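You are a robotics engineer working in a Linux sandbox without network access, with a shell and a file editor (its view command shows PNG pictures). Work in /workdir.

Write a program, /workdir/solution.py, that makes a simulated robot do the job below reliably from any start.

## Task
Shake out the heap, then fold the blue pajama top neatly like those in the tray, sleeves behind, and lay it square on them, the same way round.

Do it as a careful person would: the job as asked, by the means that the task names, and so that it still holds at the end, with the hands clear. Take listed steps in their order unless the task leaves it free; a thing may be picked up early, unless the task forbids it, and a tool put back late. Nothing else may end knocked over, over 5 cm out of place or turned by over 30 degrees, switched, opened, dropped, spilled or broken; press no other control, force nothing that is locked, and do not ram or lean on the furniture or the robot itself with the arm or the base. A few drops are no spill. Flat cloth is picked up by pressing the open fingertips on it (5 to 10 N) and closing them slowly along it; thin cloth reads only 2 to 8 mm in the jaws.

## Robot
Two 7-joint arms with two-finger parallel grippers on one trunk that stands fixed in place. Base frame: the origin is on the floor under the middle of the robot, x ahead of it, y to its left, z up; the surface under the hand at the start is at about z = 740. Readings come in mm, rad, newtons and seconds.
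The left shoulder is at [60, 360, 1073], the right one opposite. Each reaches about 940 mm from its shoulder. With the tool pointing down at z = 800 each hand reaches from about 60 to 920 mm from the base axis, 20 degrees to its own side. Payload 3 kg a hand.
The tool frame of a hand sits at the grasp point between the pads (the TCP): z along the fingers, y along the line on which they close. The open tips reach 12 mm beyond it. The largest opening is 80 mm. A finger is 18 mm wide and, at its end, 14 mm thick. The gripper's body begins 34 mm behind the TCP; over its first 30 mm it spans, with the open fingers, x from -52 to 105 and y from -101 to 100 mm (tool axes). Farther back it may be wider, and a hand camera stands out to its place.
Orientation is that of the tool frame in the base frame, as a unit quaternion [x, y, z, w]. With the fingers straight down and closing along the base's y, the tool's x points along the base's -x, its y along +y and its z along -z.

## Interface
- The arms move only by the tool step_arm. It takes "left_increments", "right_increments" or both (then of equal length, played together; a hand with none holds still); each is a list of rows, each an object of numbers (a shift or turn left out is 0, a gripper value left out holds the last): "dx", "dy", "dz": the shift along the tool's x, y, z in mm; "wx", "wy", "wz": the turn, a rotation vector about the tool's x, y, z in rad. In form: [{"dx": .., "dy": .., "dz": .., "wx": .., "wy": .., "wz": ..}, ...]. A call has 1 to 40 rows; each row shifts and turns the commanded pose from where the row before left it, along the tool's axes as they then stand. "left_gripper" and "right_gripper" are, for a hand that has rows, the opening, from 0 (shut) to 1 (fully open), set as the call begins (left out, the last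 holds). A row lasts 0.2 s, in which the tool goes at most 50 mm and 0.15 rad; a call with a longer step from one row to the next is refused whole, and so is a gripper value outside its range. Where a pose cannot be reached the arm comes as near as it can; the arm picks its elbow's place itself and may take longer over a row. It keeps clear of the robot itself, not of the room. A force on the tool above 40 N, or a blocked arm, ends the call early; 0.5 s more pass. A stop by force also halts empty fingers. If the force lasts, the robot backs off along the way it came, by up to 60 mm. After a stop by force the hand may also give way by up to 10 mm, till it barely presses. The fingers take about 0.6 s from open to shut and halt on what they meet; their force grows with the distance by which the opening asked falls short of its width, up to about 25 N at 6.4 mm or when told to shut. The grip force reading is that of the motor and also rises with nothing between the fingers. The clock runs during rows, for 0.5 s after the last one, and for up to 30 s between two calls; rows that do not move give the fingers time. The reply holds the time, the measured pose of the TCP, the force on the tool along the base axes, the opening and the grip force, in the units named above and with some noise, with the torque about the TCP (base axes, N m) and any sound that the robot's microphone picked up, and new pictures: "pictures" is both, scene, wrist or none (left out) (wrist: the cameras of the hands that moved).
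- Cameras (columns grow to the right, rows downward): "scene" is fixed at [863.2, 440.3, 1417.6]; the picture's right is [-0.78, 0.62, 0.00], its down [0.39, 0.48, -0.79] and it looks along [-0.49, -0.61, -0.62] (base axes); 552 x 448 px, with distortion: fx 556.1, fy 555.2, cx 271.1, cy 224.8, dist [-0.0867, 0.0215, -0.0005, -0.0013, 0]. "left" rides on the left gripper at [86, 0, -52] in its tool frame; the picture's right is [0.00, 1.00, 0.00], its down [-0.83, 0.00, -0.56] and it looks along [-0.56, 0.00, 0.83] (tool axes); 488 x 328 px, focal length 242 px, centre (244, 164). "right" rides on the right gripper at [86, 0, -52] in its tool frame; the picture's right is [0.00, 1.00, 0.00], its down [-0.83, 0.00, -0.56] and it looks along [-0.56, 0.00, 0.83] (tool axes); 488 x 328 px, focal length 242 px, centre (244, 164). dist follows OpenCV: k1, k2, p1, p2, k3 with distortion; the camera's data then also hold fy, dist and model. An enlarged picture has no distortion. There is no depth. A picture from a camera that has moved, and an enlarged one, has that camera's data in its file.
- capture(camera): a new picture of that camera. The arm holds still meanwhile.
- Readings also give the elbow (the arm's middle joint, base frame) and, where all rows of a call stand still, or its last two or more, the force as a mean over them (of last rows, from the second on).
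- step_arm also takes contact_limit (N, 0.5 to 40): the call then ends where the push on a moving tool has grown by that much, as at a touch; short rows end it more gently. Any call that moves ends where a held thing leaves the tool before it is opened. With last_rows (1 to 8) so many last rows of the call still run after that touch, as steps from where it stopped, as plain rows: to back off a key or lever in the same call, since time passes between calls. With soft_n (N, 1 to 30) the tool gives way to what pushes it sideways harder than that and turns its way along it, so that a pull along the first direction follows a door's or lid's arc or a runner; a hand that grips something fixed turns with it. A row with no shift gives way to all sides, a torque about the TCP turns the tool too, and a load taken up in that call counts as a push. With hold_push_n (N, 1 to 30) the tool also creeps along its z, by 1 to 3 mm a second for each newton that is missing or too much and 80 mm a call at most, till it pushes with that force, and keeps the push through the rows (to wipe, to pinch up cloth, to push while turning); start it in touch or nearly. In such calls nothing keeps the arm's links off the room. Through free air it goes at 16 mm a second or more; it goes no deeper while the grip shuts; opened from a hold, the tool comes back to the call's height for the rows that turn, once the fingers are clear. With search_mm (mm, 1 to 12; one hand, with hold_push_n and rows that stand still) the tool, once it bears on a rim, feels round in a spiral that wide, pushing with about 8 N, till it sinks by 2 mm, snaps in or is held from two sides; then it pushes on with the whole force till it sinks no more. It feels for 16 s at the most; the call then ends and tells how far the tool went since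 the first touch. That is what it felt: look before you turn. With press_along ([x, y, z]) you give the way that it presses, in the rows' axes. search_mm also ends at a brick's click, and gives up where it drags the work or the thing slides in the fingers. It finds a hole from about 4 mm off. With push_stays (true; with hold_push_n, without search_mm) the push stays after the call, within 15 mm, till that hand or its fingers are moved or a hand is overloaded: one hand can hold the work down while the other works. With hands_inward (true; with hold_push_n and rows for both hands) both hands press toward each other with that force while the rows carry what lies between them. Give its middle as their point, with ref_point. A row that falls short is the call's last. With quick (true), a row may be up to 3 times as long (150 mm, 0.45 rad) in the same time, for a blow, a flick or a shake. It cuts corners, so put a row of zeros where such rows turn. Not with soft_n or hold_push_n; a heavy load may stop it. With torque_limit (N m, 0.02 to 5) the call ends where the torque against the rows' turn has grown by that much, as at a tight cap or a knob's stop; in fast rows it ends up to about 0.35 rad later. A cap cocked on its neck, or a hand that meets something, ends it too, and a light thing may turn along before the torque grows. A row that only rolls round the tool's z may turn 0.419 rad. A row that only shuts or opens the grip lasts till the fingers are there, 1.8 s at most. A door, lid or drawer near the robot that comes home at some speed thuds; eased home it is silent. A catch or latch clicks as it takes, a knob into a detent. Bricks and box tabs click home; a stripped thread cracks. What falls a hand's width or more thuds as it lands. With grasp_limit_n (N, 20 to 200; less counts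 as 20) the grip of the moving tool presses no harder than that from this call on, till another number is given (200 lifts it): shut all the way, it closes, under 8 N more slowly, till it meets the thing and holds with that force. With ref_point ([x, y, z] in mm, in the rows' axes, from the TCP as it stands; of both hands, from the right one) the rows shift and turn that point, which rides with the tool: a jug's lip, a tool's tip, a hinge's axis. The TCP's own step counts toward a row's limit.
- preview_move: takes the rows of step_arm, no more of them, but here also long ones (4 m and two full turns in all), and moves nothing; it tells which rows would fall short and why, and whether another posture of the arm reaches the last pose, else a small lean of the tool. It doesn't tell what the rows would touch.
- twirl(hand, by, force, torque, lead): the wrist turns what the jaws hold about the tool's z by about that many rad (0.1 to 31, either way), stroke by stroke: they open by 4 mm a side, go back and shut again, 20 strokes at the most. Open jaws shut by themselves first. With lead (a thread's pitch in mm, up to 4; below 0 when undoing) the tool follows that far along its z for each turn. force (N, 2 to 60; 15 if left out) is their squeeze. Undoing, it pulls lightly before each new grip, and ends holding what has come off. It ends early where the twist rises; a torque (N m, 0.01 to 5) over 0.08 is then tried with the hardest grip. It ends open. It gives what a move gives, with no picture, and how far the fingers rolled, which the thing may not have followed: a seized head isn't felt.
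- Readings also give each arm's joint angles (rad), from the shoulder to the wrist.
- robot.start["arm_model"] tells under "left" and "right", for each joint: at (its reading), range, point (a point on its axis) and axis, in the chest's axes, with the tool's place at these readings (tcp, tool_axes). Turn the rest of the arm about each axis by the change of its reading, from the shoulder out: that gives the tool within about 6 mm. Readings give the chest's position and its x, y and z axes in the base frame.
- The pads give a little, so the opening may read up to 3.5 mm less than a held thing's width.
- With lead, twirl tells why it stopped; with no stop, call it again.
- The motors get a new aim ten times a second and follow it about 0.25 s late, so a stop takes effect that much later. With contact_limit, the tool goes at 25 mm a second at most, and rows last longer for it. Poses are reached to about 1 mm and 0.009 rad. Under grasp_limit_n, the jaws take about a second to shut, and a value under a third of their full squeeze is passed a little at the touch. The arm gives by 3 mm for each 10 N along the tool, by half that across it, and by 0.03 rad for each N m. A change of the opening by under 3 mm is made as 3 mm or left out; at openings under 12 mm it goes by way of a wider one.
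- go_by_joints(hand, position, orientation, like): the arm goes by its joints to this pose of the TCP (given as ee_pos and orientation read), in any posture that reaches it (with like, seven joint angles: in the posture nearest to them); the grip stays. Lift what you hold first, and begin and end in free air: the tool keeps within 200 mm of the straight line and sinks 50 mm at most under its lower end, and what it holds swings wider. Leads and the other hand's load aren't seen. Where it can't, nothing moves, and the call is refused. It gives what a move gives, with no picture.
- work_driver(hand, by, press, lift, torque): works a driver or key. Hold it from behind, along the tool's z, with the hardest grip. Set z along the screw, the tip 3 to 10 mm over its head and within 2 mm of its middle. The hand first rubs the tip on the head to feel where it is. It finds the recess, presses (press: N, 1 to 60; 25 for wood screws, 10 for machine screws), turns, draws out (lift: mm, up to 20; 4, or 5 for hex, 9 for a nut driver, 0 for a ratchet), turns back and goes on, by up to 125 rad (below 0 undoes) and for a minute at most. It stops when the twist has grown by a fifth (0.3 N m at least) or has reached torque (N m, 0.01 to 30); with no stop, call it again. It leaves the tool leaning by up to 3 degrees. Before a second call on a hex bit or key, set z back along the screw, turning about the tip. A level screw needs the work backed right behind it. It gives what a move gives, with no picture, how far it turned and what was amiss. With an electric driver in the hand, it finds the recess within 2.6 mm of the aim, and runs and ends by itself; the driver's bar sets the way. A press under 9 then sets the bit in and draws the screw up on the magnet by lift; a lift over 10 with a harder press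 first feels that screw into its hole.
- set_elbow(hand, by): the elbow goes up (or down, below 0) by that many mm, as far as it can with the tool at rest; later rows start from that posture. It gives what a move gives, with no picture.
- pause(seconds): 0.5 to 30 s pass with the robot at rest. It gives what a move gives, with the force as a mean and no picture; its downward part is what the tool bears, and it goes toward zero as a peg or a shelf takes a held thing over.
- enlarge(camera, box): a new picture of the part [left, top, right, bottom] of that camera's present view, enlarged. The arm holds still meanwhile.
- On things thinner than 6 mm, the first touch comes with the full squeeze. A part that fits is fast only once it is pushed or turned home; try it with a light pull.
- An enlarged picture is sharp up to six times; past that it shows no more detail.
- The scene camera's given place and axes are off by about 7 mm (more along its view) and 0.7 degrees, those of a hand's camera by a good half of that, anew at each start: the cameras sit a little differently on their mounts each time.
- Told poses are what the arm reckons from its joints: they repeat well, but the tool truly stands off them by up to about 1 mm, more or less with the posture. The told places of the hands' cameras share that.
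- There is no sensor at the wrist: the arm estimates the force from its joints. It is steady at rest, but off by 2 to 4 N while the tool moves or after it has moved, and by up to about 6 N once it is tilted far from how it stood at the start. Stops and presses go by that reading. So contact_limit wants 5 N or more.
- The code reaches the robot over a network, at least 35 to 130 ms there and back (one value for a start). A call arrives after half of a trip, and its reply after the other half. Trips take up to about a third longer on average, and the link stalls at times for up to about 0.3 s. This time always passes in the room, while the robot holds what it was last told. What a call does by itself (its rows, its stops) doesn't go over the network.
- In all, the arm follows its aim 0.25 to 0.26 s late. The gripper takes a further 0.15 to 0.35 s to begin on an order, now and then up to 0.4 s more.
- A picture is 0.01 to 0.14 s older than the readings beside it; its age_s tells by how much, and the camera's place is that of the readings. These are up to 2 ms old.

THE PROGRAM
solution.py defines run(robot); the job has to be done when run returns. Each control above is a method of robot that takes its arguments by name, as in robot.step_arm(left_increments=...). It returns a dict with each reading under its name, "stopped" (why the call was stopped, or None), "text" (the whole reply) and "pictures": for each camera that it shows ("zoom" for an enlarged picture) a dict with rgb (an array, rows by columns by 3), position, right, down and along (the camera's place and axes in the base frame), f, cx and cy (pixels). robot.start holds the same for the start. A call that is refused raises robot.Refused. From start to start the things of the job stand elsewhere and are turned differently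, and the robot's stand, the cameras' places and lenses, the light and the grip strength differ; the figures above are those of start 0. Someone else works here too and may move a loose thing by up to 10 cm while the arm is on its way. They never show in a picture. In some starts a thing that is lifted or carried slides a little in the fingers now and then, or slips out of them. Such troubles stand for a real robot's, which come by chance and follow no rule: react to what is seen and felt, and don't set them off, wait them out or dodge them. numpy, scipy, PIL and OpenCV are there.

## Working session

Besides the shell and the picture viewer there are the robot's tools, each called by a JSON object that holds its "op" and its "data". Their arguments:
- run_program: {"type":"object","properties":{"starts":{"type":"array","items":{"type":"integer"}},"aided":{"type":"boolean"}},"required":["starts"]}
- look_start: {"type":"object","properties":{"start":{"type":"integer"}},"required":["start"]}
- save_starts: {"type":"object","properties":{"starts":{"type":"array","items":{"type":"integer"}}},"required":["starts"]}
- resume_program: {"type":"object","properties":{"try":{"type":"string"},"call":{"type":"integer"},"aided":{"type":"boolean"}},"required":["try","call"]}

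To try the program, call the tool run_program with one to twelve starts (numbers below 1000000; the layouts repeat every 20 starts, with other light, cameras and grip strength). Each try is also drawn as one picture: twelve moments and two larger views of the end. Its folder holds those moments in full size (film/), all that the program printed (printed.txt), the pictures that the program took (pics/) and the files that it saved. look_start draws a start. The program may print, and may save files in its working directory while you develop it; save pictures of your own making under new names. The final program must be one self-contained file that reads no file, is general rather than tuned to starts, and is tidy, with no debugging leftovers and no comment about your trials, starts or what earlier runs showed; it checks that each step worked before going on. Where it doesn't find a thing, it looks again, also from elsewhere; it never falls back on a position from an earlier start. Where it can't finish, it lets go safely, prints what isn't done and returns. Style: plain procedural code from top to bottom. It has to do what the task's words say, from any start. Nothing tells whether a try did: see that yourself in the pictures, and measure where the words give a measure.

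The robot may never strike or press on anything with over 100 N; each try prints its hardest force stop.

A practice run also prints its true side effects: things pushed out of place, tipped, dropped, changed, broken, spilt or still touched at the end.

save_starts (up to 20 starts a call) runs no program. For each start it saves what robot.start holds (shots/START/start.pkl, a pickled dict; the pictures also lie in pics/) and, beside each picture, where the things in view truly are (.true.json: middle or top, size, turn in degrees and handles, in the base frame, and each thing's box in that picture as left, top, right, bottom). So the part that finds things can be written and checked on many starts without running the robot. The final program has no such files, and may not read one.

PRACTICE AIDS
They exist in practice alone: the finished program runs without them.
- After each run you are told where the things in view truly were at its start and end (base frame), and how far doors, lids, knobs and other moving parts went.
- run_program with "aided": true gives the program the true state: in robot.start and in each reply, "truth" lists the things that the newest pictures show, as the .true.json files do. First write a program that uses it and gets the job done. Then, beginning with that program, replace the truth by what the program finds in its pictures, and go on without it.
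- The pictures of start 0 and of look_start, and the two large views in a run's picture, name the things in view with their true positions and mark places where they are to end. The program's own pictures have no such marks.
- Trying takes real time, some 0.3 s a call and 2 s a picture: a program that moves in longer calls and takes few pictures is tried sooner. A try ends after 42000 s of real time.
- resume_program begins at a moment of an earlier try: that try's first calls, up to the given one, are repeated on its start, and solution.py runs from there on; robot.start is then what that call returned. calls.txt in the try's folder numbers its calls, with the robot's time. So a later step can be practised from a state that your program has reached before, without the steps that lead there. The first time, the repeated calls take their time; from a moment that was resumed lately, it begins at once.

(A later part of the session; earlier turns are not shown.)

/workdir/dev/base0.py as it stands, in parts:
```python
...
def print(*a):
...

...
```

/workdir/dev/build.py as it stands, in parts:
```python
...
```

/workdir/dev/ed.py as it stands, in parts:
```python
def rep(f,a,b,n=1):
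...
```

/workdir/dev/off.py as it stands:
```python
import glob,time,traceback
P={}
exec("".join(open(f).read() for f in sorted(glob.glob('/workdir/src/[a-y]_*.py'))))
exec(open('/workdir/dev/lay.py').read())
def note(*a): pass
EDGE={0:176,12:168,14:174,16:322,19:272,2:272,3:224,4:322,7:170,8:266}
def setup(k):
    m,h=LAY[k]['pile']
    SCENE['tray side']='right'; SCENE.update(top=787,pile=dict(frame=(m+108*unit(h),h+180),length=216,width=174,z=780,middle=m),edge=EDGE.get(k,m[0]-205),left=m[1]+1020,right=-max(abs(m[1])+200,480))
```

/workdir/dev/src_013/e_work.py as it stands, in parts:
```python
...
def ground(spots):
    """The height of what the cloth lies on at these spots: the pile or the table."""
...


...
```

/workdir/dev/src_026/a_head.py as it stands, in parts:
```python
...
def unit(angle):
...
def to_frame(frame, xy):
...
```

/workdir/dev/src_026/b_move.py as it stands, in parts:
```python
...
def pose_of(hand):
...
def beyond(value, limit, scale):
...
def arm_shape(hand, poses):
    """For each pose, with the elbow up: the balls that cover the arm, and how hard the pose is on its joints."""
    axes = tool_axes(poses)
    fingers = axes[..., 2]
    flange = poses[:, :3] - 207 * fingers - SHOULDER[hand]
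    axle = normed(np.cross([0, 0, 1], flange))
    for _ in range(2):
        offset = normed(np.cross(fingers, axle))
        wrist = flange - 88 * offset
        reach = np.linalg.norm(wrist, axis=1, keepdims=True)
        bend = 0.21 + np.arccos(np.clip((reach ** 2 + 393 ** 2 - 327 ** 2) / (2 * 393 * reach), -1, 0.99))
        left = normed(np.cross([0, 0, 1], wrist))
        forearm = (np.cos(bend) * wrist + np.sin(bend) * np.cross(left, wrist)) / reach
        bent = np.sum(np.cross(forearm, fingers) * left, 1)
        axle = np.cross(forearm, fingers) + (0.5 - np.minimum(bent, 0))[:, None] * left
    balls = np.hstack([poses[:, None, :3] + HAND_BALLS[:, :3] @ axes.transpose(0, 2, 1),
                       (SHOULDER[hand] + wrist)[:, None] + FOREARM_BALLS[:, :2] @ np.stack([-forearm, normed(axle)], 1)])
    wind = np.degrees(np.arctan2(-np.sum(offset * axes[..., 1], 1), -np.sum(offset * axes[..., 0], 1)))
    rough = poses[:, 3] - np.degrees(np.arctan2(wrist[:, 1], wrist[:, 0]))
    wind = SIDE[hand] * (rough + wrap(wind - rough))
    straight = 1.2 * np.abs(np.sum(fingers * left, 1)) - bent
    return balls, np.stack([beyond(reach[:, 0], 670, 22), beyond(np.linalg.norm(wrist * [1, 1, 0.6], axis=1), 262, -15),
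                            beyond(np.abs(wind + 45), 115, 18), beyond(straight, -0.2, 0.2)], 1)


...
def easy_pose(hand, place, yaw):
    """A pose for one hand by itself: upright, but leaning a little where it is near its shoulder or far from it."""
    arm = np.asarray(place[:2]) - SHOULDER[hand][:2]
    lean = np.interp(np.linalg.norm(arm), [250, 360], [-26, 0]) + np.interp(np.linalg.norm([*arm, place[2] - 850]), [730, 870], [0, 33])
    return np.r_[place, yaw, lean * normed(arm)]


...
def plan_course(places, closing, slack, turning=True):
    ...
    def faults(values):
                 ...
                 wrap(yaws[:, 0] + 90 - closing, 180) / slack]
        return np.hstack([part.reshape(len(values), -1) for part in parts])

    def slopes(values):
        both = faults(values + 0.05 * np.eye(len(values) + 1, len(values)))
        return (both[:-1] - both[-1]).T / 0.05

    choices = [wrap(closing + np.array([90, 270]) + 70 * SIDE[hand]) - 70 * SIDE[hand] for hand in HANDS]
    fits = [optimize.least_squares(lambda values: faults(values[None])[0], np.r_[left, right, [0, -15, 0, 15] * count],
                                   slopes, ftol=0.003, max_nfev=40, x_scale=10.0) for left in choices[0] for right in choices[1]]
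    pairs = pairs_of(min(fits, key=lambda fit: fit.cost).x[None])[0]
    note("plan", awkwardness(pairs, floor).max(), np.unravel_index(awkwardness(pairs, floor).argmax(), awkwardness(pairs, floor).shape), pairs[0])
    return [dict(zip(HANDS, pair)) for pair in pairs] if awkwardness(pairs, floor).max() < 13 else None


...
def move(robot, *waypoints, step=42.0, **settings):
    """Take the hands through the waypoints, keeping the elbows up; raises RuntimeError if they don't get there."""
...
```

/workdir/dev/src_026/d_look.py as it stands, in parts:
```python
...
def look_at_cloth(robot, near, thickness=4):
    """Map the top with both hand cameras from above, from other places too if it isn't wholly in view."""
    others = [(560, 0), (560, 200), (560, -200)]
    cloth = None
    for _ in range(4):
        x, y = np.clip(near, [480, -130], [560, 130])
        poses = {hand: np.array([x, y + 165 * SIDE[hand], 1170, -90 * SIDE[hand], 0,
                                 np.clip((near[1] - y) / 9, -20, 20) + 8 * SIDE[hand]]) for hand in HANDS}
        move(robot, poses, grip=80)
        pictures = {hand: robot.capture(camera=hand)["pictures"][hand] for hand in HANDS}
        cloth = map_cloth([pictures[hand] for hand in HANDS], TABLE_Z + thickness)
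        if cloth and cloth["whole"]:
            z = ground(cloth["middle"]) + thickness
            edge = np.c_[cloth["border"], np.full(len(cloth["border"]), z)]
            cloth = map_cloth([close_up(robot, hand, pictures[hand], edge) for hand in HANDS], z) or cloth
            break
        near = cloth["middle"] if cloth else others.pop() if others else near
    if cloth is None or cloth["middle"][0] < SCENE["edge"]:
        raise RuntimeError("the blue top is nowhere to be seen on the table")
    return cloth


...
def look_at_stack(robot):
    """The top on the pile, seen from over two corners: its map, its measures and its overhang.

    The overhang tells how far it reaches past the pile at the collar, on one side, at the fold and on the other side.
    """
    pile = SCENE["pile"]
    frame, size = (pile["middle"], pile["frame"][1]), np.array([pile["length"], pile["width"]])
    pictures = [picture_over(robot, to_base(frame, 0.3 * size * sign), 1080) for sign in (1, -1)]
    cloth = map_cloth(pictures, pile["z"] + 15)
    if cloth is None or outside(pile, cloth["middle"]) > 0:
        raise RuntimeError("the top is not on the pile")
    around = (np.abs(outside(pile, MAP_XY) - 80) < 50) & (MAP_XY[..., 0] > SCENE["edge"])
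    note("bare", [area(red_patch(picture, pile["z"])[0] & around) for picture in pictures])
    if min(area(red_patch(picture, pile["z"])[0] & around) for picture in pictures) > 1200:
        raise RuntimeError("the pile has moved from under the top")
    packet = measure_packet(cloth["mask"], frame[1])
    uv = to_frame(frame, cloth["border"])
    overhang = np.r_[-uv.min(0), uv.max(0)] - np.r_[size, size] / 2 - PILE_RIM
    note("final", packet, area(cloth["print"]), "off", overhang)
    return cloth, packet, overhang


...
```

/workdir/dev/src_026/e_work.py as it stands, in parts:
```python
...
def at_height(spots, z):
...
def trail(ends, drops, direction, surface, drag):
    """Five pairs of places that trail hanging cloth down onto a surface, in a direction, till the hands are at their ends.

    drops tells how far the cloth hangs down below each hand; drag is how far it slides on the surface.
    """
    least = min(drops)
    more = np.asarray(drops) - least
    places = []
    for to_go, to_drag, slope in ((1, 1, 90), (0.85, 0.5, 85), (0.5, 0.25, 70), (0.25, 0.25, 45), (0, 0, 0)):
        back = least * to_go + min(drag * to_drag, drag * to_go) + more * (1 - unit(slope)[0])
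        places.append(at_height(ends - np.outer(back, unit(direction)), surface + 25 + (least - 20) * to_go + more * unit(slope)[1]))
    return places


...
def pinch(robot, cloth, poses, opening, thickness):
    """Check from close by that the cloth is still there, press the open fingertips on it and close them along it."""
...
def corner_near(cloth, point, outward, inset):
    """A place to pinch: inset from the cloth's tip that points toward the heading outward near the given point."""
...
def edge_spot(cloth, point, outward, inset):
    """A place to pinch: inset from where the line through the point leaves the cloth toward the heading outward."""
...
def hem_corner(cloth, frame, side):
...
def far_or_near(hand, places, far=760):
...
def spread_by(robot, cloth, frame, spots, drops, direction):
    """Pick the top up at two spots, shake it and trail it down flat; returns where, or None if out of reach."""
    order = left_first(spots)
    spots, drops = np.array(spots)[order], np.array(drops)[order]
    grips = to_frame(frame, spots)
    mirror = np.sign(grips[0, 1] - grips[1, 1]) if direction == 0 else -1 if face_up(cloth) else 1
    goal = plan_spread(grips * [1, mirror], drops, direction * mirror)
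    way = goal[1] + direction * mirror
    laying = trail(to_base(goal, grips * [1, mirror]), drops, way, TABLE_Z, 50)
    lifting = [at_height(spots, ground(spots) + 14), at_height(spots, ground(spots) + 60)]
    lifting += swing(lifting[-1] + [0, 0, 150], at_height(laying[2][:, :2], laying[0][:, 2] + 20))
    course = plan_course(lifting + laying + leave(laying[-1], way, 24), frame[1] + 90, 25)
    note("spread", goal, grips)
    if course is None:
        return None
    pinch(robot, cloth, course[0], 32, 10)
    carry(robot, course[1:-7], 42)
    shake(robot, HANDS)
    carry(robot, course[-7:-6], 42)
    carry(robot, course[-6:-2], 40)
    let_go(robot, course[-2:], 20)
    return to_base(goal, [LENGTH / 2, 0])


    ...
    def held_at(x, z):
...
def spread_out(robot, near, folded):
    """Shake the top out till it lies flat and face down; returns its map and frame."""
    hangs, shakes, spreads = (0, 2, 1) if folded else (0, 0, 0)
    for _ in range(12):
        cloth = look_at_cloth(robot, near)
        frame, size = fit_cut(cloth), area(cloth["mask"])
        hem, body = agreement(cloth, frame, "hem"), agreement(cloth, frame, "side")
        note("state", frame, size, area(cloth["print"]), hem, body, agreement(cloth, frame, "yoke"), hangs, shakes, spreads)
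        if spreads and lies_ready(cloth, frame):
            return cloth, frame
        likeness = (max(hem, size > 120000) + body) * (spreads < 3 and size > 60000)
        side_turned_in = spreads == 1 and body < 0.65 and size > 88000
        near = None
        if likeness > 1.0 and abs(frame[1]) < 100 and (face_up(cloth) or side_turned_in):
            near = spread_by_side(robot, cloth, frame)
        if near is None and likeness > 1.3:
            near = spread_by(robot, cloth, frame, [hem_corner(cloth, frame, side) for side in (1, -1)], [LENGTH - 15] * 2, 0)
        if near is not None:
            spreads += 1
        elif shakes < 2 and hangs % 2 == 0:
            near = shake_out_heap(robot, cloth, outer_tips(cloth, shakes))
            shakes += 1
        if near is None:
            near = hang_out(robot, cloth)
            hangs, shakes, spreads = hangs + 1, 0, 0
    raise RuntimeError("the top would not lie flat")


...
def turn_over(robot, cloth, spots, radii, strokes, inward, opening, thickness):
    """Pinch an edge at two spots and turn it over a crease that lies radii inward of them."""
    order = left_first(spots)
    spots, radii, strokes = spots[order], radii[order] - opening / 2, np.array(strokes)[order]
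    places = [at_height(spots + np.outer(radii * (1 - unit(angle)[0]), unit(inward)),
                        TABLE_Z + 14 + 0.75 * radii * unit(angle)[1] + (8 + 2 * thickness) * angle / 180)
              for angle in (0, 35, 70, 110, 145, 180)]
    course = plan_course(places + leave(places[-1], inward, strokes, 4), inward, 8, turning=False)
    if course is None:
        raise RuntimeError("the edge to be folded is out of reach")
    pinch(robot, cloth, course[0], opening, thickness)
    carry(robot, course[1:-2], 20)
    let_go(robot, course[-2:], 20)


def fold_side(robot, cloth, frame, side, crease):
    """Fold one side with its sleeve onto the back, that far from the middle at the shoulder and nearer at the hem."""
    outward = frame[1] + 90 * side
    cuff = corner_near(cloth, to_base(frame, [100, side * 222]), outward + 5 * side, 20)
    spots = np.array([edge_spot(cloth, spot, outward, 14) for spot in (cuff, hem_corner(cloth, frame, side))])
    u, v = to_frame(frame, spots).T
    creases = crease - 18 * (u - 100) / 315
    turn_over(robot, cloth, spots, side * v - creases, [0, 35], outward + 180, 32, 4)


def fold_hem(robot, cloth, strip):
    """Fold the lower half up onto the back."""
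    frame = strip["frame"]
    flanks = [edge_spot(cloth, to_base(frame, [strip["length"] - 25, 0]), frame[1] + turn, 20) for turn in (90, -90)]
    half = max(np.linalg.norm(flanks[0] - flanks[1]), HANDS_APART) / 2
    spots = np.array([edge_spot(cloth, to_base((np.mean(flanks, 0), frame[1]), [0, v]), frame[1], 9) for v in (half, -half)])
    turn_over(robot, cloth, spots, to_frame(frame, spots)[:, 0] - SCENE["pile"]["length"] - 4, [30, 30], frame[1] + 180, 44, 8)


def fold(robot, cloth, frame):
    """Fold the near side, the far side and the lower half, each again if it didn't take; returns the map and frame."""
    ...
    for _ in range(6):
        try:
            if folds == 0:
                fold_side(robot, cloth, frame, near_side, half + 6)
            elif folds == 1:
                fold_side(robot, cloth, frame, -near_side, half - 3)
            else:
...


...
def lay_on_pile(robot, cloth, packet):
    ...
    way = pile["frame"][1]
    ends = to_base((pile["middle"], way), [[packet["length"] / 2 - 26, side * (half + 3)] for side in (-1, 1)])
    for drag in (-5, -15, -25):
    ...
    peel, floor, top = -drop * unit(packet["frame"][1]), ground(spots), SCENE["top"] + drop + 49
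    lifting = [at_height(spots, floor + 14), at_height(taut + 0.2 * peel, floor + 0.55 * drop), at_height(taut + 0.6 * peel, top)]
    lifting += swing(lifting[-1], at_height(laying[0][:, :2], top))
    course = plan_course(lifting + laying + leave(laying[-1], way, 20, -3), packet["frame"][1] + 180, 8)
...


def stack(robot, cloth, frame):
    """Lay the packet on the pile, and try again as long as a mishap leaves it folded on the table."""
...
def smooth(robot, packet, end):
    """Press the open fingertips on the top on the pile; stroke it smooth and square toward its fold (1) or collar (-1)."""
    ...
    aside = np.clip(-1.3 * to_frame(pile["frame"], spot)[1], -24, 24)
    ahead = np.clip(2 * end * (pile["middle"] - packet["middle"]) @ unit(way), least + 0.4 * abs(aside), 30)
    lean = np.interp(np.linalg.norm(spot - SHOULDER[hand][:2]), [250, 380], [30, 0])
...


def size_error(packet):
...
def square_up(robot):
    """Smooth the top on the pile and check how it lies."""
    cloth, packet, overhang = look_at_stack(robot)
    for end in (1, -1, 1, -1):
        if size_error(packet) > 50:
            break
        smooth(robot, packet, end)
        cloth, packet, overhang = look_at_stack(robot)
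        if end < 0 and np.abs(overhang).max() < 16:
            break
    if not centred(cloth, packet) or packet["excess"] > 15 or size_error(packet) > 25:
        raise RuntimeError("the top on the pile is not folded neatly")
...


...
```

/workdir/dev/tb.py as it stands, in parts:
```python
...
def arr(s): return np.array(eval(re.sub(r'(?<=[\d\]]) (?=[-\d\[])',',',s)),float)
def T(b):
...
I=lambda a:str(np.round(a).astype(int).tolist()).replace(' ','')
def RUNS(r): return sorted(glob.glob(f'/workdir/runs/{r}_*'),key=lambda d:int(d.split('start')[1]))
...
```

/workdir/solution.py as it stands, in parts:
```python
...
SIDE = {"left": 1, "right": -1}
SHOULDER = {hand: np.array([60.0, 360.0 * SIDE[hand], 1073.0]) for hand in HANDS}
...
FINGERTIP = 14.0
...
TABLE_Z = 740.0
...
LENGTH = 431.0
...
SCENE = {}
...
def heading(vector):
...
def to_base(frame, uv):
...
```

View /tmp/m.png

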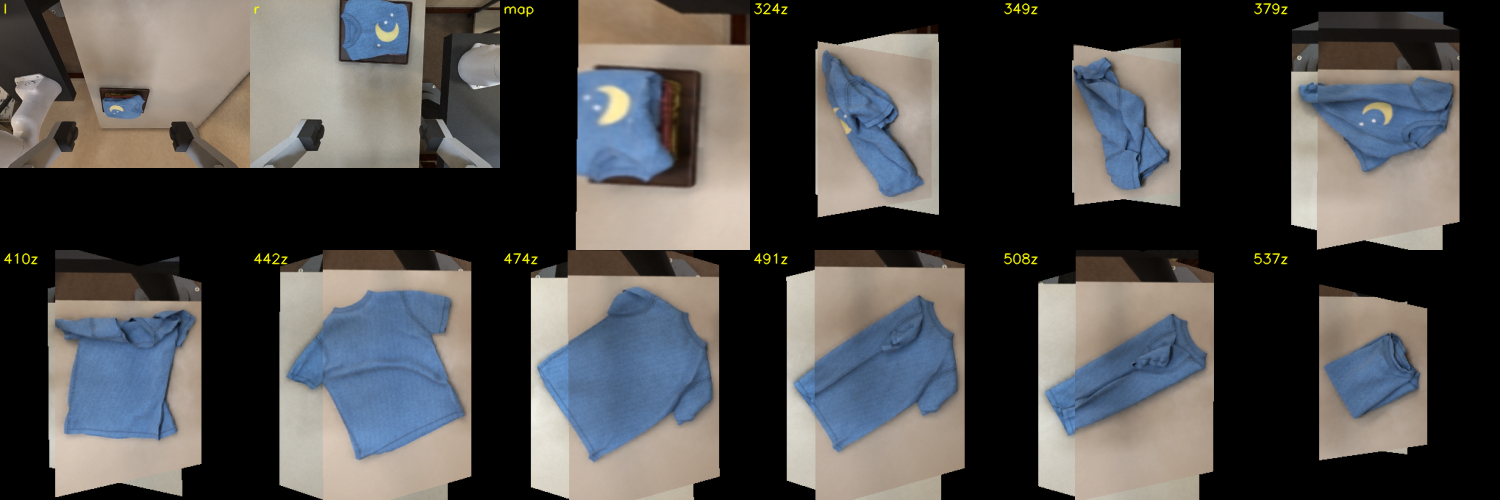

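```bash
cd /workdir && cat > dev/hem.py <<'E'
exec(open('/workdir/dev/tb.py').read())
for d in sum(map(RUNS,sys.argv[1:]),[]):
    B=re.split(r'\n(?=#)',open(d+'/trace.txt').read()); k=int(d.split('start')[1]); log=open(d+'/log.txt').read(); log=log[log.rfind('\n',0,log.rfind(' packet ')):]; o=''
    for m in re.finditer(r'#(\d+) t\d+ (packet|final) \{frame:\[(\[.*?\]) (\S+)\].*length:(\d+) width:(\d+)',log):
        t=next(T(b) for b in B[int(m[1])-1::-1] if T(b)); f=(arr(m[3]),float(m[4]))
        o+=' | L%s n%d hem%s z%d'%(m[5],to_frame(f,t[1][:2])[0],I(to_frame(f,t[0][:2,:2])[:,0]),t[2]-(740 if m[2]=='packet' else 787))
    n=int(re.findall(r'#(\d+) t\d+ carry',log)[-1]); g=next(re.findall(r'gap (\S+)',b) for b in B[n:] if re.search(r'left_gripper:0 ',b) and 'hold_push' not in b)
    print(k,re.findall(r'carry (\S+)',log)[-1],g,o[:135])
E
python3 dev/hem.py 025 023
```

```text
202 -5 ['4.3', '6.2']  | L214 n7 hem[11,8] z47 | L231 n8 hem[36,55] z36 | L235 n16 hem[39,55] z36 | L246 n12 hem[46,68] z36
203 -25 ['5.6', '5.7']  | L220 n14 hem[9,16] z38 | L227 n11 hem[29,39] z42 | L221 n9 hem[19,26] z40 | L233 n12 hem[28,42] z36
204 -25 ['5.7', '5.5']  | L214 n22 hem[9,5] z45 | L220 n14 hem[31,41] z42 | L221 n16 hem[25,39] z40 | L230 n15 hem[29,53] z37
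205 -5 ['6.5', '5.9']  | L215 n15 hem[29,30] z40 | L227 n7 hem[38,54] z41 | L227 n10 hem[31,51] z40 | L232 n10 hem[36,55] z36
206 -5 ['6.0', '6.2']  | L212 n33 hem[41,16] z47 | L219 n8 hem[15,33] z38 | L220 n10 hem[18,27] z39 | L229 n7 hem[13,35] z37
207 -5 ['4.6', '5.5']  | L220 n13 hem[38,15] z46 | L235 n13 hem[49,57] z40 | L234 n13 hem[40,47] z39 | L242 n11 hem[43,58] z36
208 -25 ['5.2', '6.0']  | L225 n33 hem[24,3] z45 | L219 n14 hem[18,20] z35 | L218 n12 hem[11,12] z35 | L220 n11 hem[20,17] z32 | L223 n10 hem[16,10] z29 | L22
210 -25 ['7.8', '6.5']  | L222 n32 hem[10,14] z38 | L222 n15 hem[13,40] z39 | L219 n13 hem[5,36] z39 | L226 n11 hem[18,40] z39
213 -5 ['6.2', '4.7']  | L211 n14 hem[19,3] z40 | L231 n12 hem[25,31] z37 | L219 n3 hem[12,21] z36 | L236 n6 hem[30,40] z35
214 -25 ['7.9', '6.3']  | L207 n13 hem[12,6] z39 | L228 n13 hem[39,56] z41 | L227 n13 hem[31,52] z41 | L236 n12 hem[34,54] z39
216 -25 ['6.7', '6.2']  | L209 n22 hem[10,13] z40 | L221 n15 hem[32,61] z41 | L219 n12 hem[20,51] z41 | L228 n10 hem[32,66] z40
218 -5 ['5.0', '6.5']  | L218 n24 hem[11,13] z39 | L225 n10 hem[22,46] z37 | L226 n12 hem[16,43] z37 | L233 n9 hem[18,48] z35
100 -5 ['3.2', '4.9']  | L218 n19 hem[10,34] z40 | L229 n7 hem[40,35] z39 | L231 n4 hem[40,32] z36
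101 -5 ['2.0', '6.6']  | L227 n19 hem[24,158] z56 | L250 n20 hem[62,132] z44 | L246 n13 hem[60,130] z42 | L241 n11 hem[57,130] z43 | L237 n9 hem[56,128] z43
102 -5 ['5.8', '5.9']  | L210 n9 hem[19,14] z38 | L237 n14 hem[55,57] z37 | L242 n11 hem[57,61] z35
103 -25 ['5.5', '8.6']  | L212 n14 hem[25,17] z43 | L236 n18 hem[50,69] z39 | L239 n15 hem[52,72] z38
107 -5 ['5.3', '6.9']  | L214 n16 hem[24,21] z46 | L240 n19 hem[58,66] z46 | L240 n19 hem[58,66] z46 | L240 n18 hem[58,65] z46 | L239 n18 hem[58,65] z46
108 -25 ['5.8', '5.8']  | L209 n13 hem[13,9] z41 | L232 n16 hem[58,61] z42 | L243 n17 hem[67,70] z41
109 -5 ['6.1', '6.3']  | L213 n29 hem[11,18] z46 | L215 n9 hem[20,19] z41 | L218 n9 hem[25,32] z42
112 -5 ['5.6', '6.4']  | L215 n15 hem[12,37] z39 | L228 n11 hem[34,42] z38 | L237 n13 hem[51,50] z38
114 -25 ['6.1', '6.5']  | L213 n10 hem[27,23] z36 | L240 n20 hem[55,68] z39 | L245 n21 hem[63,77] z39
117 -5 ['7.0', '7.0']  | L207 n13 hem[8,8] z46 | L229 n12 hem[40,56] z39 | L235 n9 hem[49,56] z40
119 -5 ['7.8', '7.5']  | L217 n25 hem[28,13] z45 | L222 n12 hem[32,29] z39 | L222 n12 hem[35,30] z35
128 -25 ['6.8', '6.5']  | L215 n13 hem[16,7] z40 | L233 n17 hem[54,61] z42 | L240 n9 hem[61,69] z38
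```

```bash
cd /workdir && python3 - <<'E'
import sys; sys.path.insert(0,'dev')
from ed import *
rep('d_look.py','''        if cloth and cloth["whole"]:''','''        if cloth and (cloth["whole"] or np.linalg.norm(cloth["middle"] - near) < 5):''')
rep('e_work.py','creases = crease - 18 * (u - 100) / 315','creases = crease - 14 * (u - 100) / 315')
rep('e_work.py','near_side, half + 6)','near_side, half + 3)')
rep('e_work.py','-near_side, half - 3)','-near_side, half - 5)')
rep('e_work.py','packet["length"] / 2 - 26,','packet["length"] / 2 - 34,')
rep('e_work.py','''ahead = np.clip(2 * end * (pile["middle"] - packet["middle"]) @ unit(way), least + 0.4 * abs(aside), 30)''','''ahead = np.clip(1.5 * end * (pile["middle"] - packet["middle"]) @ unit(way), least + 0.3 * abs(aside), 30)''')
rep('e_work.py','''    for end in (1, -1, 1, -1):
        if size_error(packet) > 50:
            break
        smooth(robot, packet, end)
        cloth, packet, overhang = look_at_stack(robot)
        if end < 0 and np.abs(overhang).max() < 16:
            break
''','''    for end in (1, -1, None, None):
        offset = (overhang[:2] - overhang[2:]) / 2
        if size_error(packet) > 50 or (end is None and np.abs(offset).max() < 11):
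            break
        smooth(robot, packet, end or np.copysign(1, offset[0]))
        cloth, packet, overhang = look_at_stack(robot)
''')
rep('e_work.py','''    """Smooth the top on the pile and check how it lies."""''','''    """Smooth the top on the pile toward both ends, and again while it lies off centre; then check it."""''')
rep('b_move.py','''    rough = poses''','''    rough = poses''')
E
cat > /tmp/a.py <<'E'
exec(open('/workdir/dev/tb.py').read())
for d in RUNS('025'):
    B=re.split(r'\n(?=#)',open(d+'/trace.txt').read()); log=open(d+'/log.txt').read(); N=[(int(a),b) for a,b in re.findall(r'#(\d+) t\d+ (?!plan)(\w+)',log)]; o=''
    for i,b in enumerate(B):
        for h,r in re.findall(r'! (\w)\w+ hand out of reach.*row (\d+)',b):
            n=[x for x in N if x[0]<=i][-1]; o+=' %s+%d%s%s/%s'%(n[1],i+1-n[0],h,r,b.split()[4])
    print(d[-3:],o)
E
python3 /tmp/a.py; timeout 500 bash dev/reh.sh | grep -o "^[0-9]* \||stack[^|]*" | tr '\n' ' '
```

```text
202  strip+8l1/0 carry+2l1/0
203  carry+5l1/0
204  strip+9l1/0 carry+2l1/0 carry+6l1/0 carry+20r1/0
205  half+2r1/0
206  MISHAP+4r1/0 state+2r1/0 state+21r1/0 spread+2r1/0 carry+11r1/0 carry+13r1/0 carry+18r1/0 carry+21r1/0
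207  spread+10r1/0 spread+10l1/0 spread+13l1/0 packet+6l1/0 carry+11r1/0 carry+13l1/0 carry+19r1/0
208  half+3l1/0 half+10r1/0 strip+11l1/0 strip+15l1/0 strip+17l1/0 strip+20l1/0 strip+22l1/0 carry+3l1/0 carry+8l1/0
210  strip+9l1/0 packet+6l1/0 carry+5l1/0 carry+17l1/0 carry+20r1/0
213  strip+9l1/0 strip+11l1/0 carry+2l1/0
214  half+8r1/0 carry+12r1/0 carry+14r1/0 carry+20l1/0 carry+21r1/0
216  strip+8l1/0 carry+5l1/0 carry+9r1/0
218  carry+12r1/0 carry+18r1/0
0  1  |stack 3.3@0,24  wall2 elb112 2  3  4  |stack 3.2@0,24 clear3 5  6  7  |stack 3.5@13,5  joint7 8  9  10  |stack clear3 11  12  |stack 2.4@0,7 clear2  13  14  15  |stack 3.2@0,24   16  |stack 3.3@0,24  17  18  19  |stack 3.2@0,24  elb112  
```

```bash
cd /workdir && python3 - <<'E'
import sys; sys.path.insert(0,'dev')
from ed import *
rep('b_move.py','''    return balls, np.stack([beyond(reach[:, 0], 670, 22), beyond(np.linalg.norm(wrist * [1, 1, 0.6], axis=1), 262, -15),
                            beyond(np.abs(wind + 45), 115, 18), beyond(straight, -0.2, 0.2)], 1)''','''    strain = [beyond(reach[:, 0], 670, 22), beyond(np.linalg.norm(wrist * [1, 1, 0.6], axis=1), 262, -15),
              beyond(np.abs(wind + 45), 115, 18), beyond(straight, -0.2, 0.2)]
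    return balls, np.stack(strain, 1)''')
rep('b_move.py','''    lean = np.interp(np.linalg.norm(arm), [250, 360], [-26, 0]) + np.interp(np.linalg.norm([*arm, place[2] - 850]), [730, 870], [0, 33])''','''    lean = np.interp(np.linalg.norm(arm), [250, 360], [-26, 0])
    lean += np.interp(np.linalg.norm([*arm, place[2] - 850]), [730, 870], [0, 33])''')
rep('b_move.py','''    fits = [optimize.least_squares(lambda values: faults(values[None])[0], np.r_[left, right, [0, -15, 0, 15] * count],
                                   slopes, ftol=0.003, max_nfev=40, x_scale=10.0) for left in choices[0] for right in choices[1]]''','''    guesses = [np.r_[left, right, [0, -15, 0, 15] * count] for left in choices[0] for right in choices[1]]
    fits = [optimize.least_squares(lambda values: faults(values[None])[0], guess, slopes,
                                   ftol=0.003, max_nfev=40, x_scale=10.0) for guess in guesses]''')
rep('d_look.py','''    The overhang tells how far it reaches past the pile at the collar, on one side, at the fold and on the other side.''','''    The overhang tells how far it reaches past the pile: at the collar, one side, the fold and the other side.''')
rep('e_work.py','''        places.append(at_height(ends - np.outer(back, unit(direction)), surface + 25 + (least - 20) * to_go + more * unit(slope)[1]))''','''        height = surface + 25 + (least - 20) * to_go + more * unit(slope)[1]
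        places.append(at_height(ends - np.outer(back, unit(direction)), height))''')
rep('e_work.py','''    lifting = [at_height(spots, floor + 14), at_height(taut + 0.2 * peel, floor + 0.55 * drop), at_height(taut + 0.6 * peel, top)]''','''    lifting = [at_height(spots, floor + 14), at_height(taut + 0.2 * peel, floor + 0.55 * drop),
               at_height(taut + 0.6 * peel, top)]''')
rep('e_work.py','''    turn_over(robot, cloth, spots, to_frame(frame, spots)[:, 0] - SCENE["pile"]["length"] - 4, [30, 30], frame[1] + 180, 44, 8)''','''    radii = to_frame(frame, spots)[:, 0] - SCENE["pile"]["length"] - 4
    turn_over(robot, cloth, spots, radii, [30, 30], frame[1] + 180, 44, 8)''')
rep('e_work.py','''            near = spread_by(robot, cloth, frame, [hem_corner(cloth, frame, side) for side in (1, -1)], [LENGTH - 15] * 2, 0)''','''            corners = [hem_corner(cloth, frame, side) for side in (1, -1)]
            near = spread_by(robot, cloth, frame, corners, [LENGTH - 15] * 2, 0)''')
E
python3 dev/build.py final && awk 'length>121{print FNR": "$0}' solution.py
```

```text
157:     """For each pair of poses: measures of how near the arms come to their limits, each other, the walls and the floor."""
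520:     return packet["frame"] if right_length and abs(packet["width"] - pile["width"]) < 32 and packet["excess"] < 25 else None
666:     """Five pairs of places that trail hanging cloth down onto a surface, in a direction, till the hands are at their ends.
788:             cost += far_or_near(hand, origins + [*folding, places[0][i, :2], places[-1][i, :2]], [770, 770, 715, 770, 770])
821:     spots = [corner_near(cloth, to_base(frame, [88, side * 222]), frame[1] + 125 * side, 20), hem_corner(cloth, frame, side)]
826:     """Two tips of crumpled cloth: those farthest apart or, on every other turn, one of them and the tip farthest aside."""
863:     laying = [held_at(min(x + 410, 770), 1170), held_at(x + 350, 1090), held_at(x + 300, 1020), held_at(x + 20, TABLE_Z + 40)]
880:     pinch(robot, cloth, {hand: easy_pose(hand, np.r_[spot, ground(spot) + 14], heading(spot - SHOULDER[hand][:2]))}, 44, 25)
961:     spots = np.array([edge_spot(cloth, to_base((np.mean(flanks, 0), frame[1]), [0, v]), frame[1], 9) for v in (half, -half)])
1038:     """Press the open fingertips on the top on the pile; stroke it smooth and square toward its fold (1) or collar (-1)."""
1083:         move(robot, {hand: pose_of(hand) + [*apart * SIDE[hand], max(950 - pose_of(hand)[2], 0), 0, 0, 0] for hand in free})
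```

```bash
cd /workdir && python3 - <<'E'
import sys; sys.path.insert(0,'dev')
from ed import *
rep('b_move.py','For each pair of poses: measures of how near','For each pair of poses: how near')
rep('c_see.py','''    return packet["frame"] if right_length and abs(packet["width"] - pile["width"]) < 32 and packet["excess"] < 25 else None''','''    right_width = abs(packet["width"] - pile["width"]) < 32
    return packet["frame"] if right_length and right_width and packet["excess"] < 25 else None''')
rep('e_work.py','''onto a surface, in a direction, till the hands are at their ends.

    drops tells how far the cloth hangs down below each hand; drag is how far it slides on the surface.''','''onto a surface, in a direction.

    The hands stop over ends; drops tells how far the cloth hangs below each, and drag how far it slides.''')
rep('e_work.py','''            cost += far_or_near(hand, origins + [*folding, places[0][i, :2], places[-1][i, :2]], [770, 770, 715, 770, 770])''','''            needed = origins + [*folding, places[0][i, :2], places[-1][i, :2]]
            cost += far_or_near(hand, needed, [770, 770, 715, 770, 770])''')
rep('e_work.py','''    spots = [corner_near(cloth, to_base(frame, [88, side * 222]), frame[1] + 125 * side, 20), hem_corner(cloth, frame, side)]''','''    cuff = corner_near(cloth, to_base(frame, [88, side * 222]), frame[1] + 125 * side, 20)
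    spots = [cuff, hem_corner(cloth, frame, side)]''')
rep('e_work.py','those farthest apart or, on every other turn, one of them and the tip farthest aside.','those farthest apart or, on odd turns, one of them and the tip farthest aside.')
rep('e_work.py','''held_at(x + 300, 1020), held_at(x + 20, TABLE_Z + 40)]''','''held_at(x + 300, 1020),
              held_at(x + 20, TABLE_Z + 40)]''')
rep('e_work.py','''    pinch(robot, cloth, {hand: easy_pose(hand, np.r_[spot, ground(spot) + 14], heading(spot - SHOULDER[hand][:2]))}, 44, 25)''','''    pose = easy_pose(hand, np.r_[spot, ground(spot) + FINGERTIP], heading(spot - SHOULDER[hand][:2]))
    pinch(robot, cloth, {hand: pose}, 44, 25)''')
rep('e_work.py','''    spots = np.array([edge_spot(cloth, to_base((np.mean(flanks, 0), frame[1]), [0, v]), frame[1], 9) for v in (half, -half)])''','''    corners = to_base((np.mean(flanks, 0), frame[1]), [[0, half], [0, -half]])
    spots = np.array([edge_spot(cloth, corner, frame[1], 9) for corner in corners])''')
rep('e_work.py','Press the open fingertips on the top on the pile; stroke it smooth and square toward its fold (1) or collar (-1).','Stroke the top on the pile smooth and square with open fingertips, toward its fold (1) or its collar (-1).')
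rep('e_work.py','''        move(robot, {hand: pose_of(hand) + [*apart * SIDE[hand], max(950 - pose_of(hand)[2], 0), 0, 0, 0] for hand in free})''','''        move(robot, {hand: pose_of(hand) + [*apart * SIDE[hand], max(950 - pose_of(hand)[2], 0), 0, 0, 0]
                     for hand in free})''')
rep('e_work.py','ground(spots) + 14)','ground(spots) + FINGERTIP)',2)
rep('e_work.py','floor + 14)','floor + FINGERTIP)')
rep('e_work.py','TABLE_Z + 14 + 0.75','TABLE_Z + FINGERTIP + 0.75')
E
python3 dev/build.py final && awk 'length>121{print FNR": "$0}' solution.py; timeout 500 bash dev/reh.sh 2,8 4,19 | cut -c1-200; cp solution.py dev/solution_027.py; cp -r src dev/src_027
```

```text
2 [420. 280.] -57  |f-2 3.1@0,10  sw-39 
8 [408. 256.] -54  |f-2 3.1@0,10  
4 [528. 340.] -75  |f2 2.9@0,28 clear-5 q482 |stack 3.2@0,24 clear3
19 [480. 424.] -69  elb113 |f-1 3.1@0,4 q482 |f-2 4.2@0,28  |stack 3.2@0,24  elb112 |end wall5 elb110
```

{"op": "run_program", "data": {"starts": [4002,4003,4004,4005,4006,4008,4009,4010,4013,4014,4016,4018]}}

```text
start 4002: the program ran to its end; ended at 270 s after 170 calls; force stops 0; side effects: none; picture: runs/027_start4002/film.png
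truly, at the start (base frame, mm): blue pajama top middle [642.0, -27.0, 772.0], its own corners (two of the hem, then the upper outer ends) [[564.0, -41.0, 741.0], [635.0, -24.0, 741.0], [703.0, -118.0, 741.0], [577.0, 43.0, 741.0]], the middle of its top edge [728.0, -39.0, 745.0], 20% lying open; folded red pajama top middle [465.0, -348.0, 776.0], turned -82.0 degrees; folded yellow pajama top middle [467.0, -351.0, 755.0], turned -85.0 degrees; valet tray middle [465.0, -353.0, 747.0], turned -83.0 degrees
truly, at the end (base frame, mm): blue pajama top middle [463.0, -354.0, 800.0], its own corners (two of the hem, then the upper outer ends) [[562.0, -298.0, 790.0], [562.0, -372.0, 795.0], [497.0, -410.0, 805.0], [475.0, -337.0, 801.0]], the middle of its top edge [567.0, -341.0, 788.0], 26% lying open; folded red pajama top middle [465.0, -348.0, 776.0], turned -82.0 degrees; folded yellow pajama top middle [467.0, -351.0, 755.0], turned -85.0 degrees; valet tray middle [465.0, -353.0, 747.0], turned -83.0 degrees
The top is folded and lies on the pile.

start 4003: the program ran to its end; ended at 250 s after 167 calls; force stops 0; side effects: none; picture: runs/027_start4003/film.png
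truly, at the start (base frame, mm): blue pajama top middle [686.0, -84.0, 772.0], its own corners (two of the hem, then the upper outer ends) [[609.0, -66.0, 741.0], [681.0, -79.0, 741.0], [707.0, -192.0, 741.0], [655.0, 5.0, 741.0]], the middle of its top edge [761.0, -129.0, 745.0], 20% lying open; folded red pajama top middle [436.0, -448.0, 776.0], turned -90.0 degrees; valet tray middle [435.0, -453.0, 747.0], turned -91.0 degrees
truly, at the end (base frame, mm): blue pajama top middle [425.0, -451.0, 799.0], its own corners (two of the hem, then the upper outer ends) [[518.0, -423.0, 793.0], [505.0, -525.0, 793.0], [466.0, -488.0, 799.0], [444.0, -417.0, 802.0]], the middle of its top edge [543.0, -442.0, 788.0], 27% lying open
The top is folded and lies on the pile.

start 4004: the program ran to its end; ended at 265 s after 164 calls; force stops 0; side effects: none; picture: runs/027_start4004/film.png
truly, at the start (base frame, mm): blue pajama top middle [694.0, 4.0, 772.0], its own corners (two of the hem, then the upper outer ends) [[616.0, -8.0, 741.0], [687.0, 7.0, 741.0], [753.0, -89.0, 741.0], [632.0, 76.0, 741.0]], the middle of its top edge [780.0, -10.0, 745.0], 20% lying open; folded red pajama top middle [532.0, -364.0, 776.0], turned -107.0 degrees; folded yellow pajama top middle [527.0, -371.0, 755.0], turned -110.0 degrees; valet tray middle [529.0, -368.0, 747.0], turned -108.0 degrees
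truly, at the end (base frame, mm): blue pajama top middle [522.0, -359.0, 799.0], its own corners (two of the hem, then the upper outer ends) [[625.0, -351.0, 792.0], [598.0, -424.0, 792.0], [516.0, -376.0, 794.0], [555.0, -317.0, 799.0]], the middle of its top edge [635.0, -391.0, 788.0], 28% lying open; folded red pajama top middle [532.0, -364.0, 776.0], turned -107.0 degrees; folded yellow pajama top middle [527.0, -371.0, 755.0], turned -110.0 degrees; valet tray middle [529.0, -368.0, 747.0], turned -108.0 degrees
The top is folded and lies on the pile.

start 4005: the program ran to its end; ended at 250 s after 162 calls; force stops 0; side effects: none; picture: runs/027_start4005/film.png
truly, at the start (base frame, mm): blue pajama top middle [623.0, -36.0, 772.0], its own corners (two of the hem, then the upper outer ends) [[544.0, -41.0, 741.0], [616.0, -32.0, 741.0], [673.0, -134.0, 741.0], [567.0, 41.0, 741.0]], the middle of its top edge [707.0, -58.0, 745.0], 21% lying open; folded red pajama top middle [477.0, -355.0, 776.0], turned -68.0 degrees; folded yellow pajama top middle [480.0, -362.0, 755.0], turned -71.0 degrees; valet tray middle [478.0, -360.0, 747.0], turned -70.0 degrees
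truly, at the end (base frame, mm): blue pajama top middle [475.0, -361.0, 799.0], its own corners (two of the hem, then the upper outer ends) [[551.0, -273.0, 790.0], [580.0, -368.0, 793.0], [498.0, -404.0, 796.0], [490.0, -339.0, 797.0]], the middle of its top edge [582.0, -334.0, 788.0], 28% lying open; folded red pajama top middle [477.0, -355.0, 776.0], turned -68.0 degrees; folded yellow pajama top middle [480.0, -362.0, 755.0], turned -71.0 degrees; valet tray middle [478.0, -360.0, 747.0], turned -70.0 degrees
The top is folded and lies on the pile.

start 4006: the program ran to its end; ended at 265 s after 172 calls; force stops 0; side effects: none; picture: runs/027_start4006/film.png
truly, at the start (base frame, mm): blue pajama top middle [651.0, 21.0, 772.0], its own corners (two of the hem, then the upper outer ends) [[576.0, 47.0, 741.0], [646.0, 27.0, 741.0], [660.0, -89.0, 741.0], [629.0, 113.0, 741.0]], the middle of its top edge [721.0, -31.0, 745.0], 21% lying open; folded red pajama top middle [475.0, -322.0, 776.0], turned -95.0 degrees; folded yellow pajama top middle [473.0, -335.0, 755.0], turned -97.0 degrees; valet tray middle [473.0, -327.0, 747.0], turned -96.0 degrees
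truly, at the end (base frame, mm): blue pajama top middle [469.0, -325.0, 800.0], its own corners (two of the hem, then the upper outer ends) [[572.0, -305.0, 792.0], [563.0, -383.0, 795.0], [471.0, -374.0, 797.0], [492.0, -283.0, 796.0]], the middle of its top edge [574.0, -338.0, 790.0], 25% lying open; folded red pajama top middle [475.0, -322.0, 776.0], turned -95.0 degrees; folded yellow pajama top middle [473.0, -335.0, 755.0], turned -97.0 degrees; valet tray middle [473.0, -327.0, 747.0], turned -96.0 degrees
The top is folded and lies on the pile.

start 4008: the program ran to its end; ended at 344 s after 252 calls; force stops 0; side effects: none; picture: runs/027_start4008/film.png
truly, at the start (base frame, mm): blue pajama top middle [704.0, -213.0, 772.0], its own corners (two of the hem, then the upper outer ends) [[625.0, -205.0, 741.0], [698.0, -209.0, 741.0], [738.0, -318.0, 741.0], [662.0, -129.0, 741.0]], the middle of its top edge [784.0, -249.0, 745.0], 21% lying open; folded red pajama top middle [476.0, -488.0, 776.0], turned -92.0 degrees; folded yellow pajama top middle [475.0, -499.0, 755.0], turned -94.0 degrees; valet tray middle [475.0, -493.0, 747.0], turned -93.0 degrees
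truly, at the end (base frame, mm): blue pajama top middle [467.0, -490.0, 800.0], its own corners (two of the hem, then the upper outer ends) [[555.0, -449.0, 791.0], [550.0, -534.0, 789.0], [496.0, -556.0, 803.0], [491.0, -454.0, 795.0]], the middle of its top edge [582.0, -496.0, 788.0], 27% lying open
The top is folded and lies on the pile.

start 4009: the program ran to its end; ended at 255 s after 160 calls; force stops 0; side effects: none; picture: runs/027_start4009/film.png
truly, at the start (base frame, mm): blue pajama top middle [664.0, 26.0, 772.0], its own corners (two of the hem, then the upper outer ends) [[590.0, -2.0, 741.0], [657.0, 27.0, 741.0], [740.0, -54.0, 741.0], [589.0, 83.0, 741.0]], the middle of its top edge [751.0, 29.0, 745.0], 21% lying open; folded red pajama top middle [445.0, -349.0, 776.0], turned -105.0 degrees; folded yellow pajama top middle [441.0, -358.0, 755.0], turned -108.0 degrees; valet tray middle [443.0, -354.0, 747.0], turned -106.0 degrees
truly, at the end (base frame, mm): blue pajama top middle [442.0, -352.0, 800.0], its own corners (two of the hem, then the upper outer ends) [[532.0, -361.0, 794.0], [496.0, -414.0, 796.0], [454.0, -428.0, 802.0], [471.0, -340.0, 798.0]], the middle of its top edge [557.0, -374.0, 791.0], 28% lying open; folded red pajama top middle [445.0, -349.0, 776.0], turned -105.0 degrees; folded yellow pajama top middle [441.0, -358.0, 755.0], turned -108.0 degrees
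The top is folded and lies on the pile.

start 4010: the program ran to its end; ended at 246 s after 171 calls; force stops 0; side effects: none; picture: runs/027_start4010/film.png
truly, at the start (base frame, mm): blue pajama top middle [648.0, 53.0, 772.0], its own corners (two of the hem, then the upper outer ends) [[577.0, 17.0, 741.0], [640.0, 53.0, 741.0], [733.0, -18.0, 741.0], [567.0, 101.0, 741.0]], the middle of its top edge [734.0, 65.0, 745.0], 20% lying open; folded red pajama top middle [531.0, -363.0, 776.0], turned -100.0 degrees; valet tray middle [529.0, -368.0, 747.0], turned -101.0 degrees
truly, at the end (base frame, mm): blue pajama top middle [520.0, -360.0, 800.0], its own corners (two of the hem, then the upper outer ends) [[623.0, -352.0, 792.0], [592.0, -414.0, 799.0], [528.0, -426.0, 801.0], [553.0, -360.0, 802.0]], the middle of its top edge [628.0, -364.0, 788.0], 25% lying open; folded red pajama top middle [531.0, -363.0, 776.0], turned -100.0 degrees; folded yellow pajama top middle [528.0, -376.0, 755.0], turned -103.0 degrees; valet tray middle [529.0, -368.0, 747.0], turned -101.0 degrees
The top is folded and lies on the pile.

start 4013: the program ran to its end; ended at 253 s after 166 calls; force stops 0; side effects: none; picture: runs/027_start4013/film.png
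truly, at the start (base frame, mm): blue pajama top middle [656.0, -139.0, 772.0], its own corners (two of the hem, then the upper outer ends) [[577.0, -146.0, 741.0], [649.0, -135.0, 741.0], [708.0, -236.0, 741.0], [598.0, -64.0, 741.0]], the middle of its top edge [740.0, -159.0, 745.0], 20% lying open; folded red pajama top middle [455.0, -400.0, 776.0], turned -85.0 degrees; folded yellow pajama top middle [457.0, -406.0, 755.0], turned -88.0 degrees; valet tray middle [454.0, -406.0, 747.0], turned -86.0 degrees
truly, at the end (base frame, mm): blue pajama top middle [449.0, -405.0, 802.0], its own corners (two of the hem, then the upper outer ends) [[544.0, -349.0, 799.0], [532.0, -401.0, 793.0], [468.0, -440.0, 800.0], [468.0, -368.0, 809.0]], the middle of its top edge [568.0, -416.0, 788.0], 26% lying open; folded red pajama top middle [454.0, -400.0, 776.0], turned -85.0 degrees
The top is folded and lies on the pile.

start 4014: the program ran to its end; ended at 260 s after 163 calls; force stops 0; side effects: none; picture: runs/027_start4014/film.png
truly, at the start (base frame, mm): blue pajama top middle [656.0, -23.0, 772.0], its own corners (two of the hem, then the upper outer ends) [[579.0, -6.0, 741.0], [651.0, -18.0, 741.0], [677.0, -131.0, 741.0], [624.0, 66.0, 741.0]], the middle of its top edge [731.0, -68.0, 745.0], 21% lying open; folded red pajama top middle [404.0, -434.0, 776.0], turned -116.0 degrees; folded yellow pajama top middle [398.0, -436.0, 755.0], turned -119.0 degrees; valet tray middle [401.0, -438.0, 747.0], turned -117.0 degrees
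truly, at the end (base frame, mm): blue pajama top middle [399.0, -433.0, 799.0], its own corners (two of the hem, then the upper outer ends) [[509.0, -438.0, 792.0], [452.0, -488.0, 796.0], [397.0, -502.0, 797.0], [430.0, -424.0, 800.0]], the middle of its top edge [498.0, -487.0, 788.0], 28% lying open
The top is folded and lies on the pile.

start 4016: the program ran to its end; ended at 242 s after 163 calls; force stops 0; side effects: none; picture: runs/027_start4016/film.png
truly, at the start (base frame, mm): blue pajama top middle [710.0, 20.0, 772.0], its own corners (two of the hem, then the upper outer ends) [[634.0, 44.0, 741.0], [705.0, 26.0, 741.0], [721.0, -89.0, 741.0], [686.0, 112.0, 741.0]], the middle of its top edge [781.0, -31.0, 745.0], 21% lying open; folded red pajama top middle [547.0, -437.0, 776.0], turned -71.0 degrees; folded yellow pajama top middle [549.0, -442.0, 755.0], turned -74.0 degrees; valet tray middle [547.0, -442.0, 747.0], turned -73.0 degrees
truly, at the end (base frame, mm): blue pajama top middle [542.0, -442.0, 799.0], its own corners (two of the hem, then the upper outer ends) [[626.0, -370.0, 792.0], [668.0, -456.0, 791.0], [588.0, -475.0, 796.0], [544.0, -396.0, 795.0]], the middle of its top edge [639.0, -411.0, 794.0], 26% lying open; folded red pajama top middle [547.0, -437.0, 776.0], turned -72.0 degrees
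The top is folded and lies on the pile.

start 4018: the program ran to its end; ended at 239 s after 164 calls; force stops 0; side effects: none; picture: runs/027_start4018/film.png
truly, at the start (base frame, mm): blue pajama top middle [707.0, -31.0, 772.0], its own corners (two of the hem, then the upper outer ends) [[630.0, -12.0, 741.0], [701.0, -26.0, 741.0], [724.0, -140.0, 741.0], [677.0, 59.0, 741.0]], the middle of its top edge [780.0, -78.0, 745.0], 20% lying open; folded red pajama top middle [420.0, -304.0, 776.0], turned -92.0 degrees; folded yellow pajama top middle [418.0, -315.0, 755.0], turned -94.0 degrees; valet tray middle [419.0, -309.0, 747.0], turned -93.0 degrees
truly, at the end (base frame, mm): blue pajama top middle [418.0, -304.0, 800.0], its own corners (two of the hem, then the upper outer ends) [[502.0, -271.0, 794.0], [520.0, -353.0, 791.0], [434.0, -372.0, 802.0], [435.0, -277.0, 804.0]], the middle of its top edge [523.0, -320.0, 793.0], 27% lying open; folded red pajama top middle [420.0, -304.0, 776.0], turned -92.0 degrees; folded yellow pajama top middle [418.0, -315.0, 755.0], turned -94.0 degrees
The top is folded and lies on the pile.
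```

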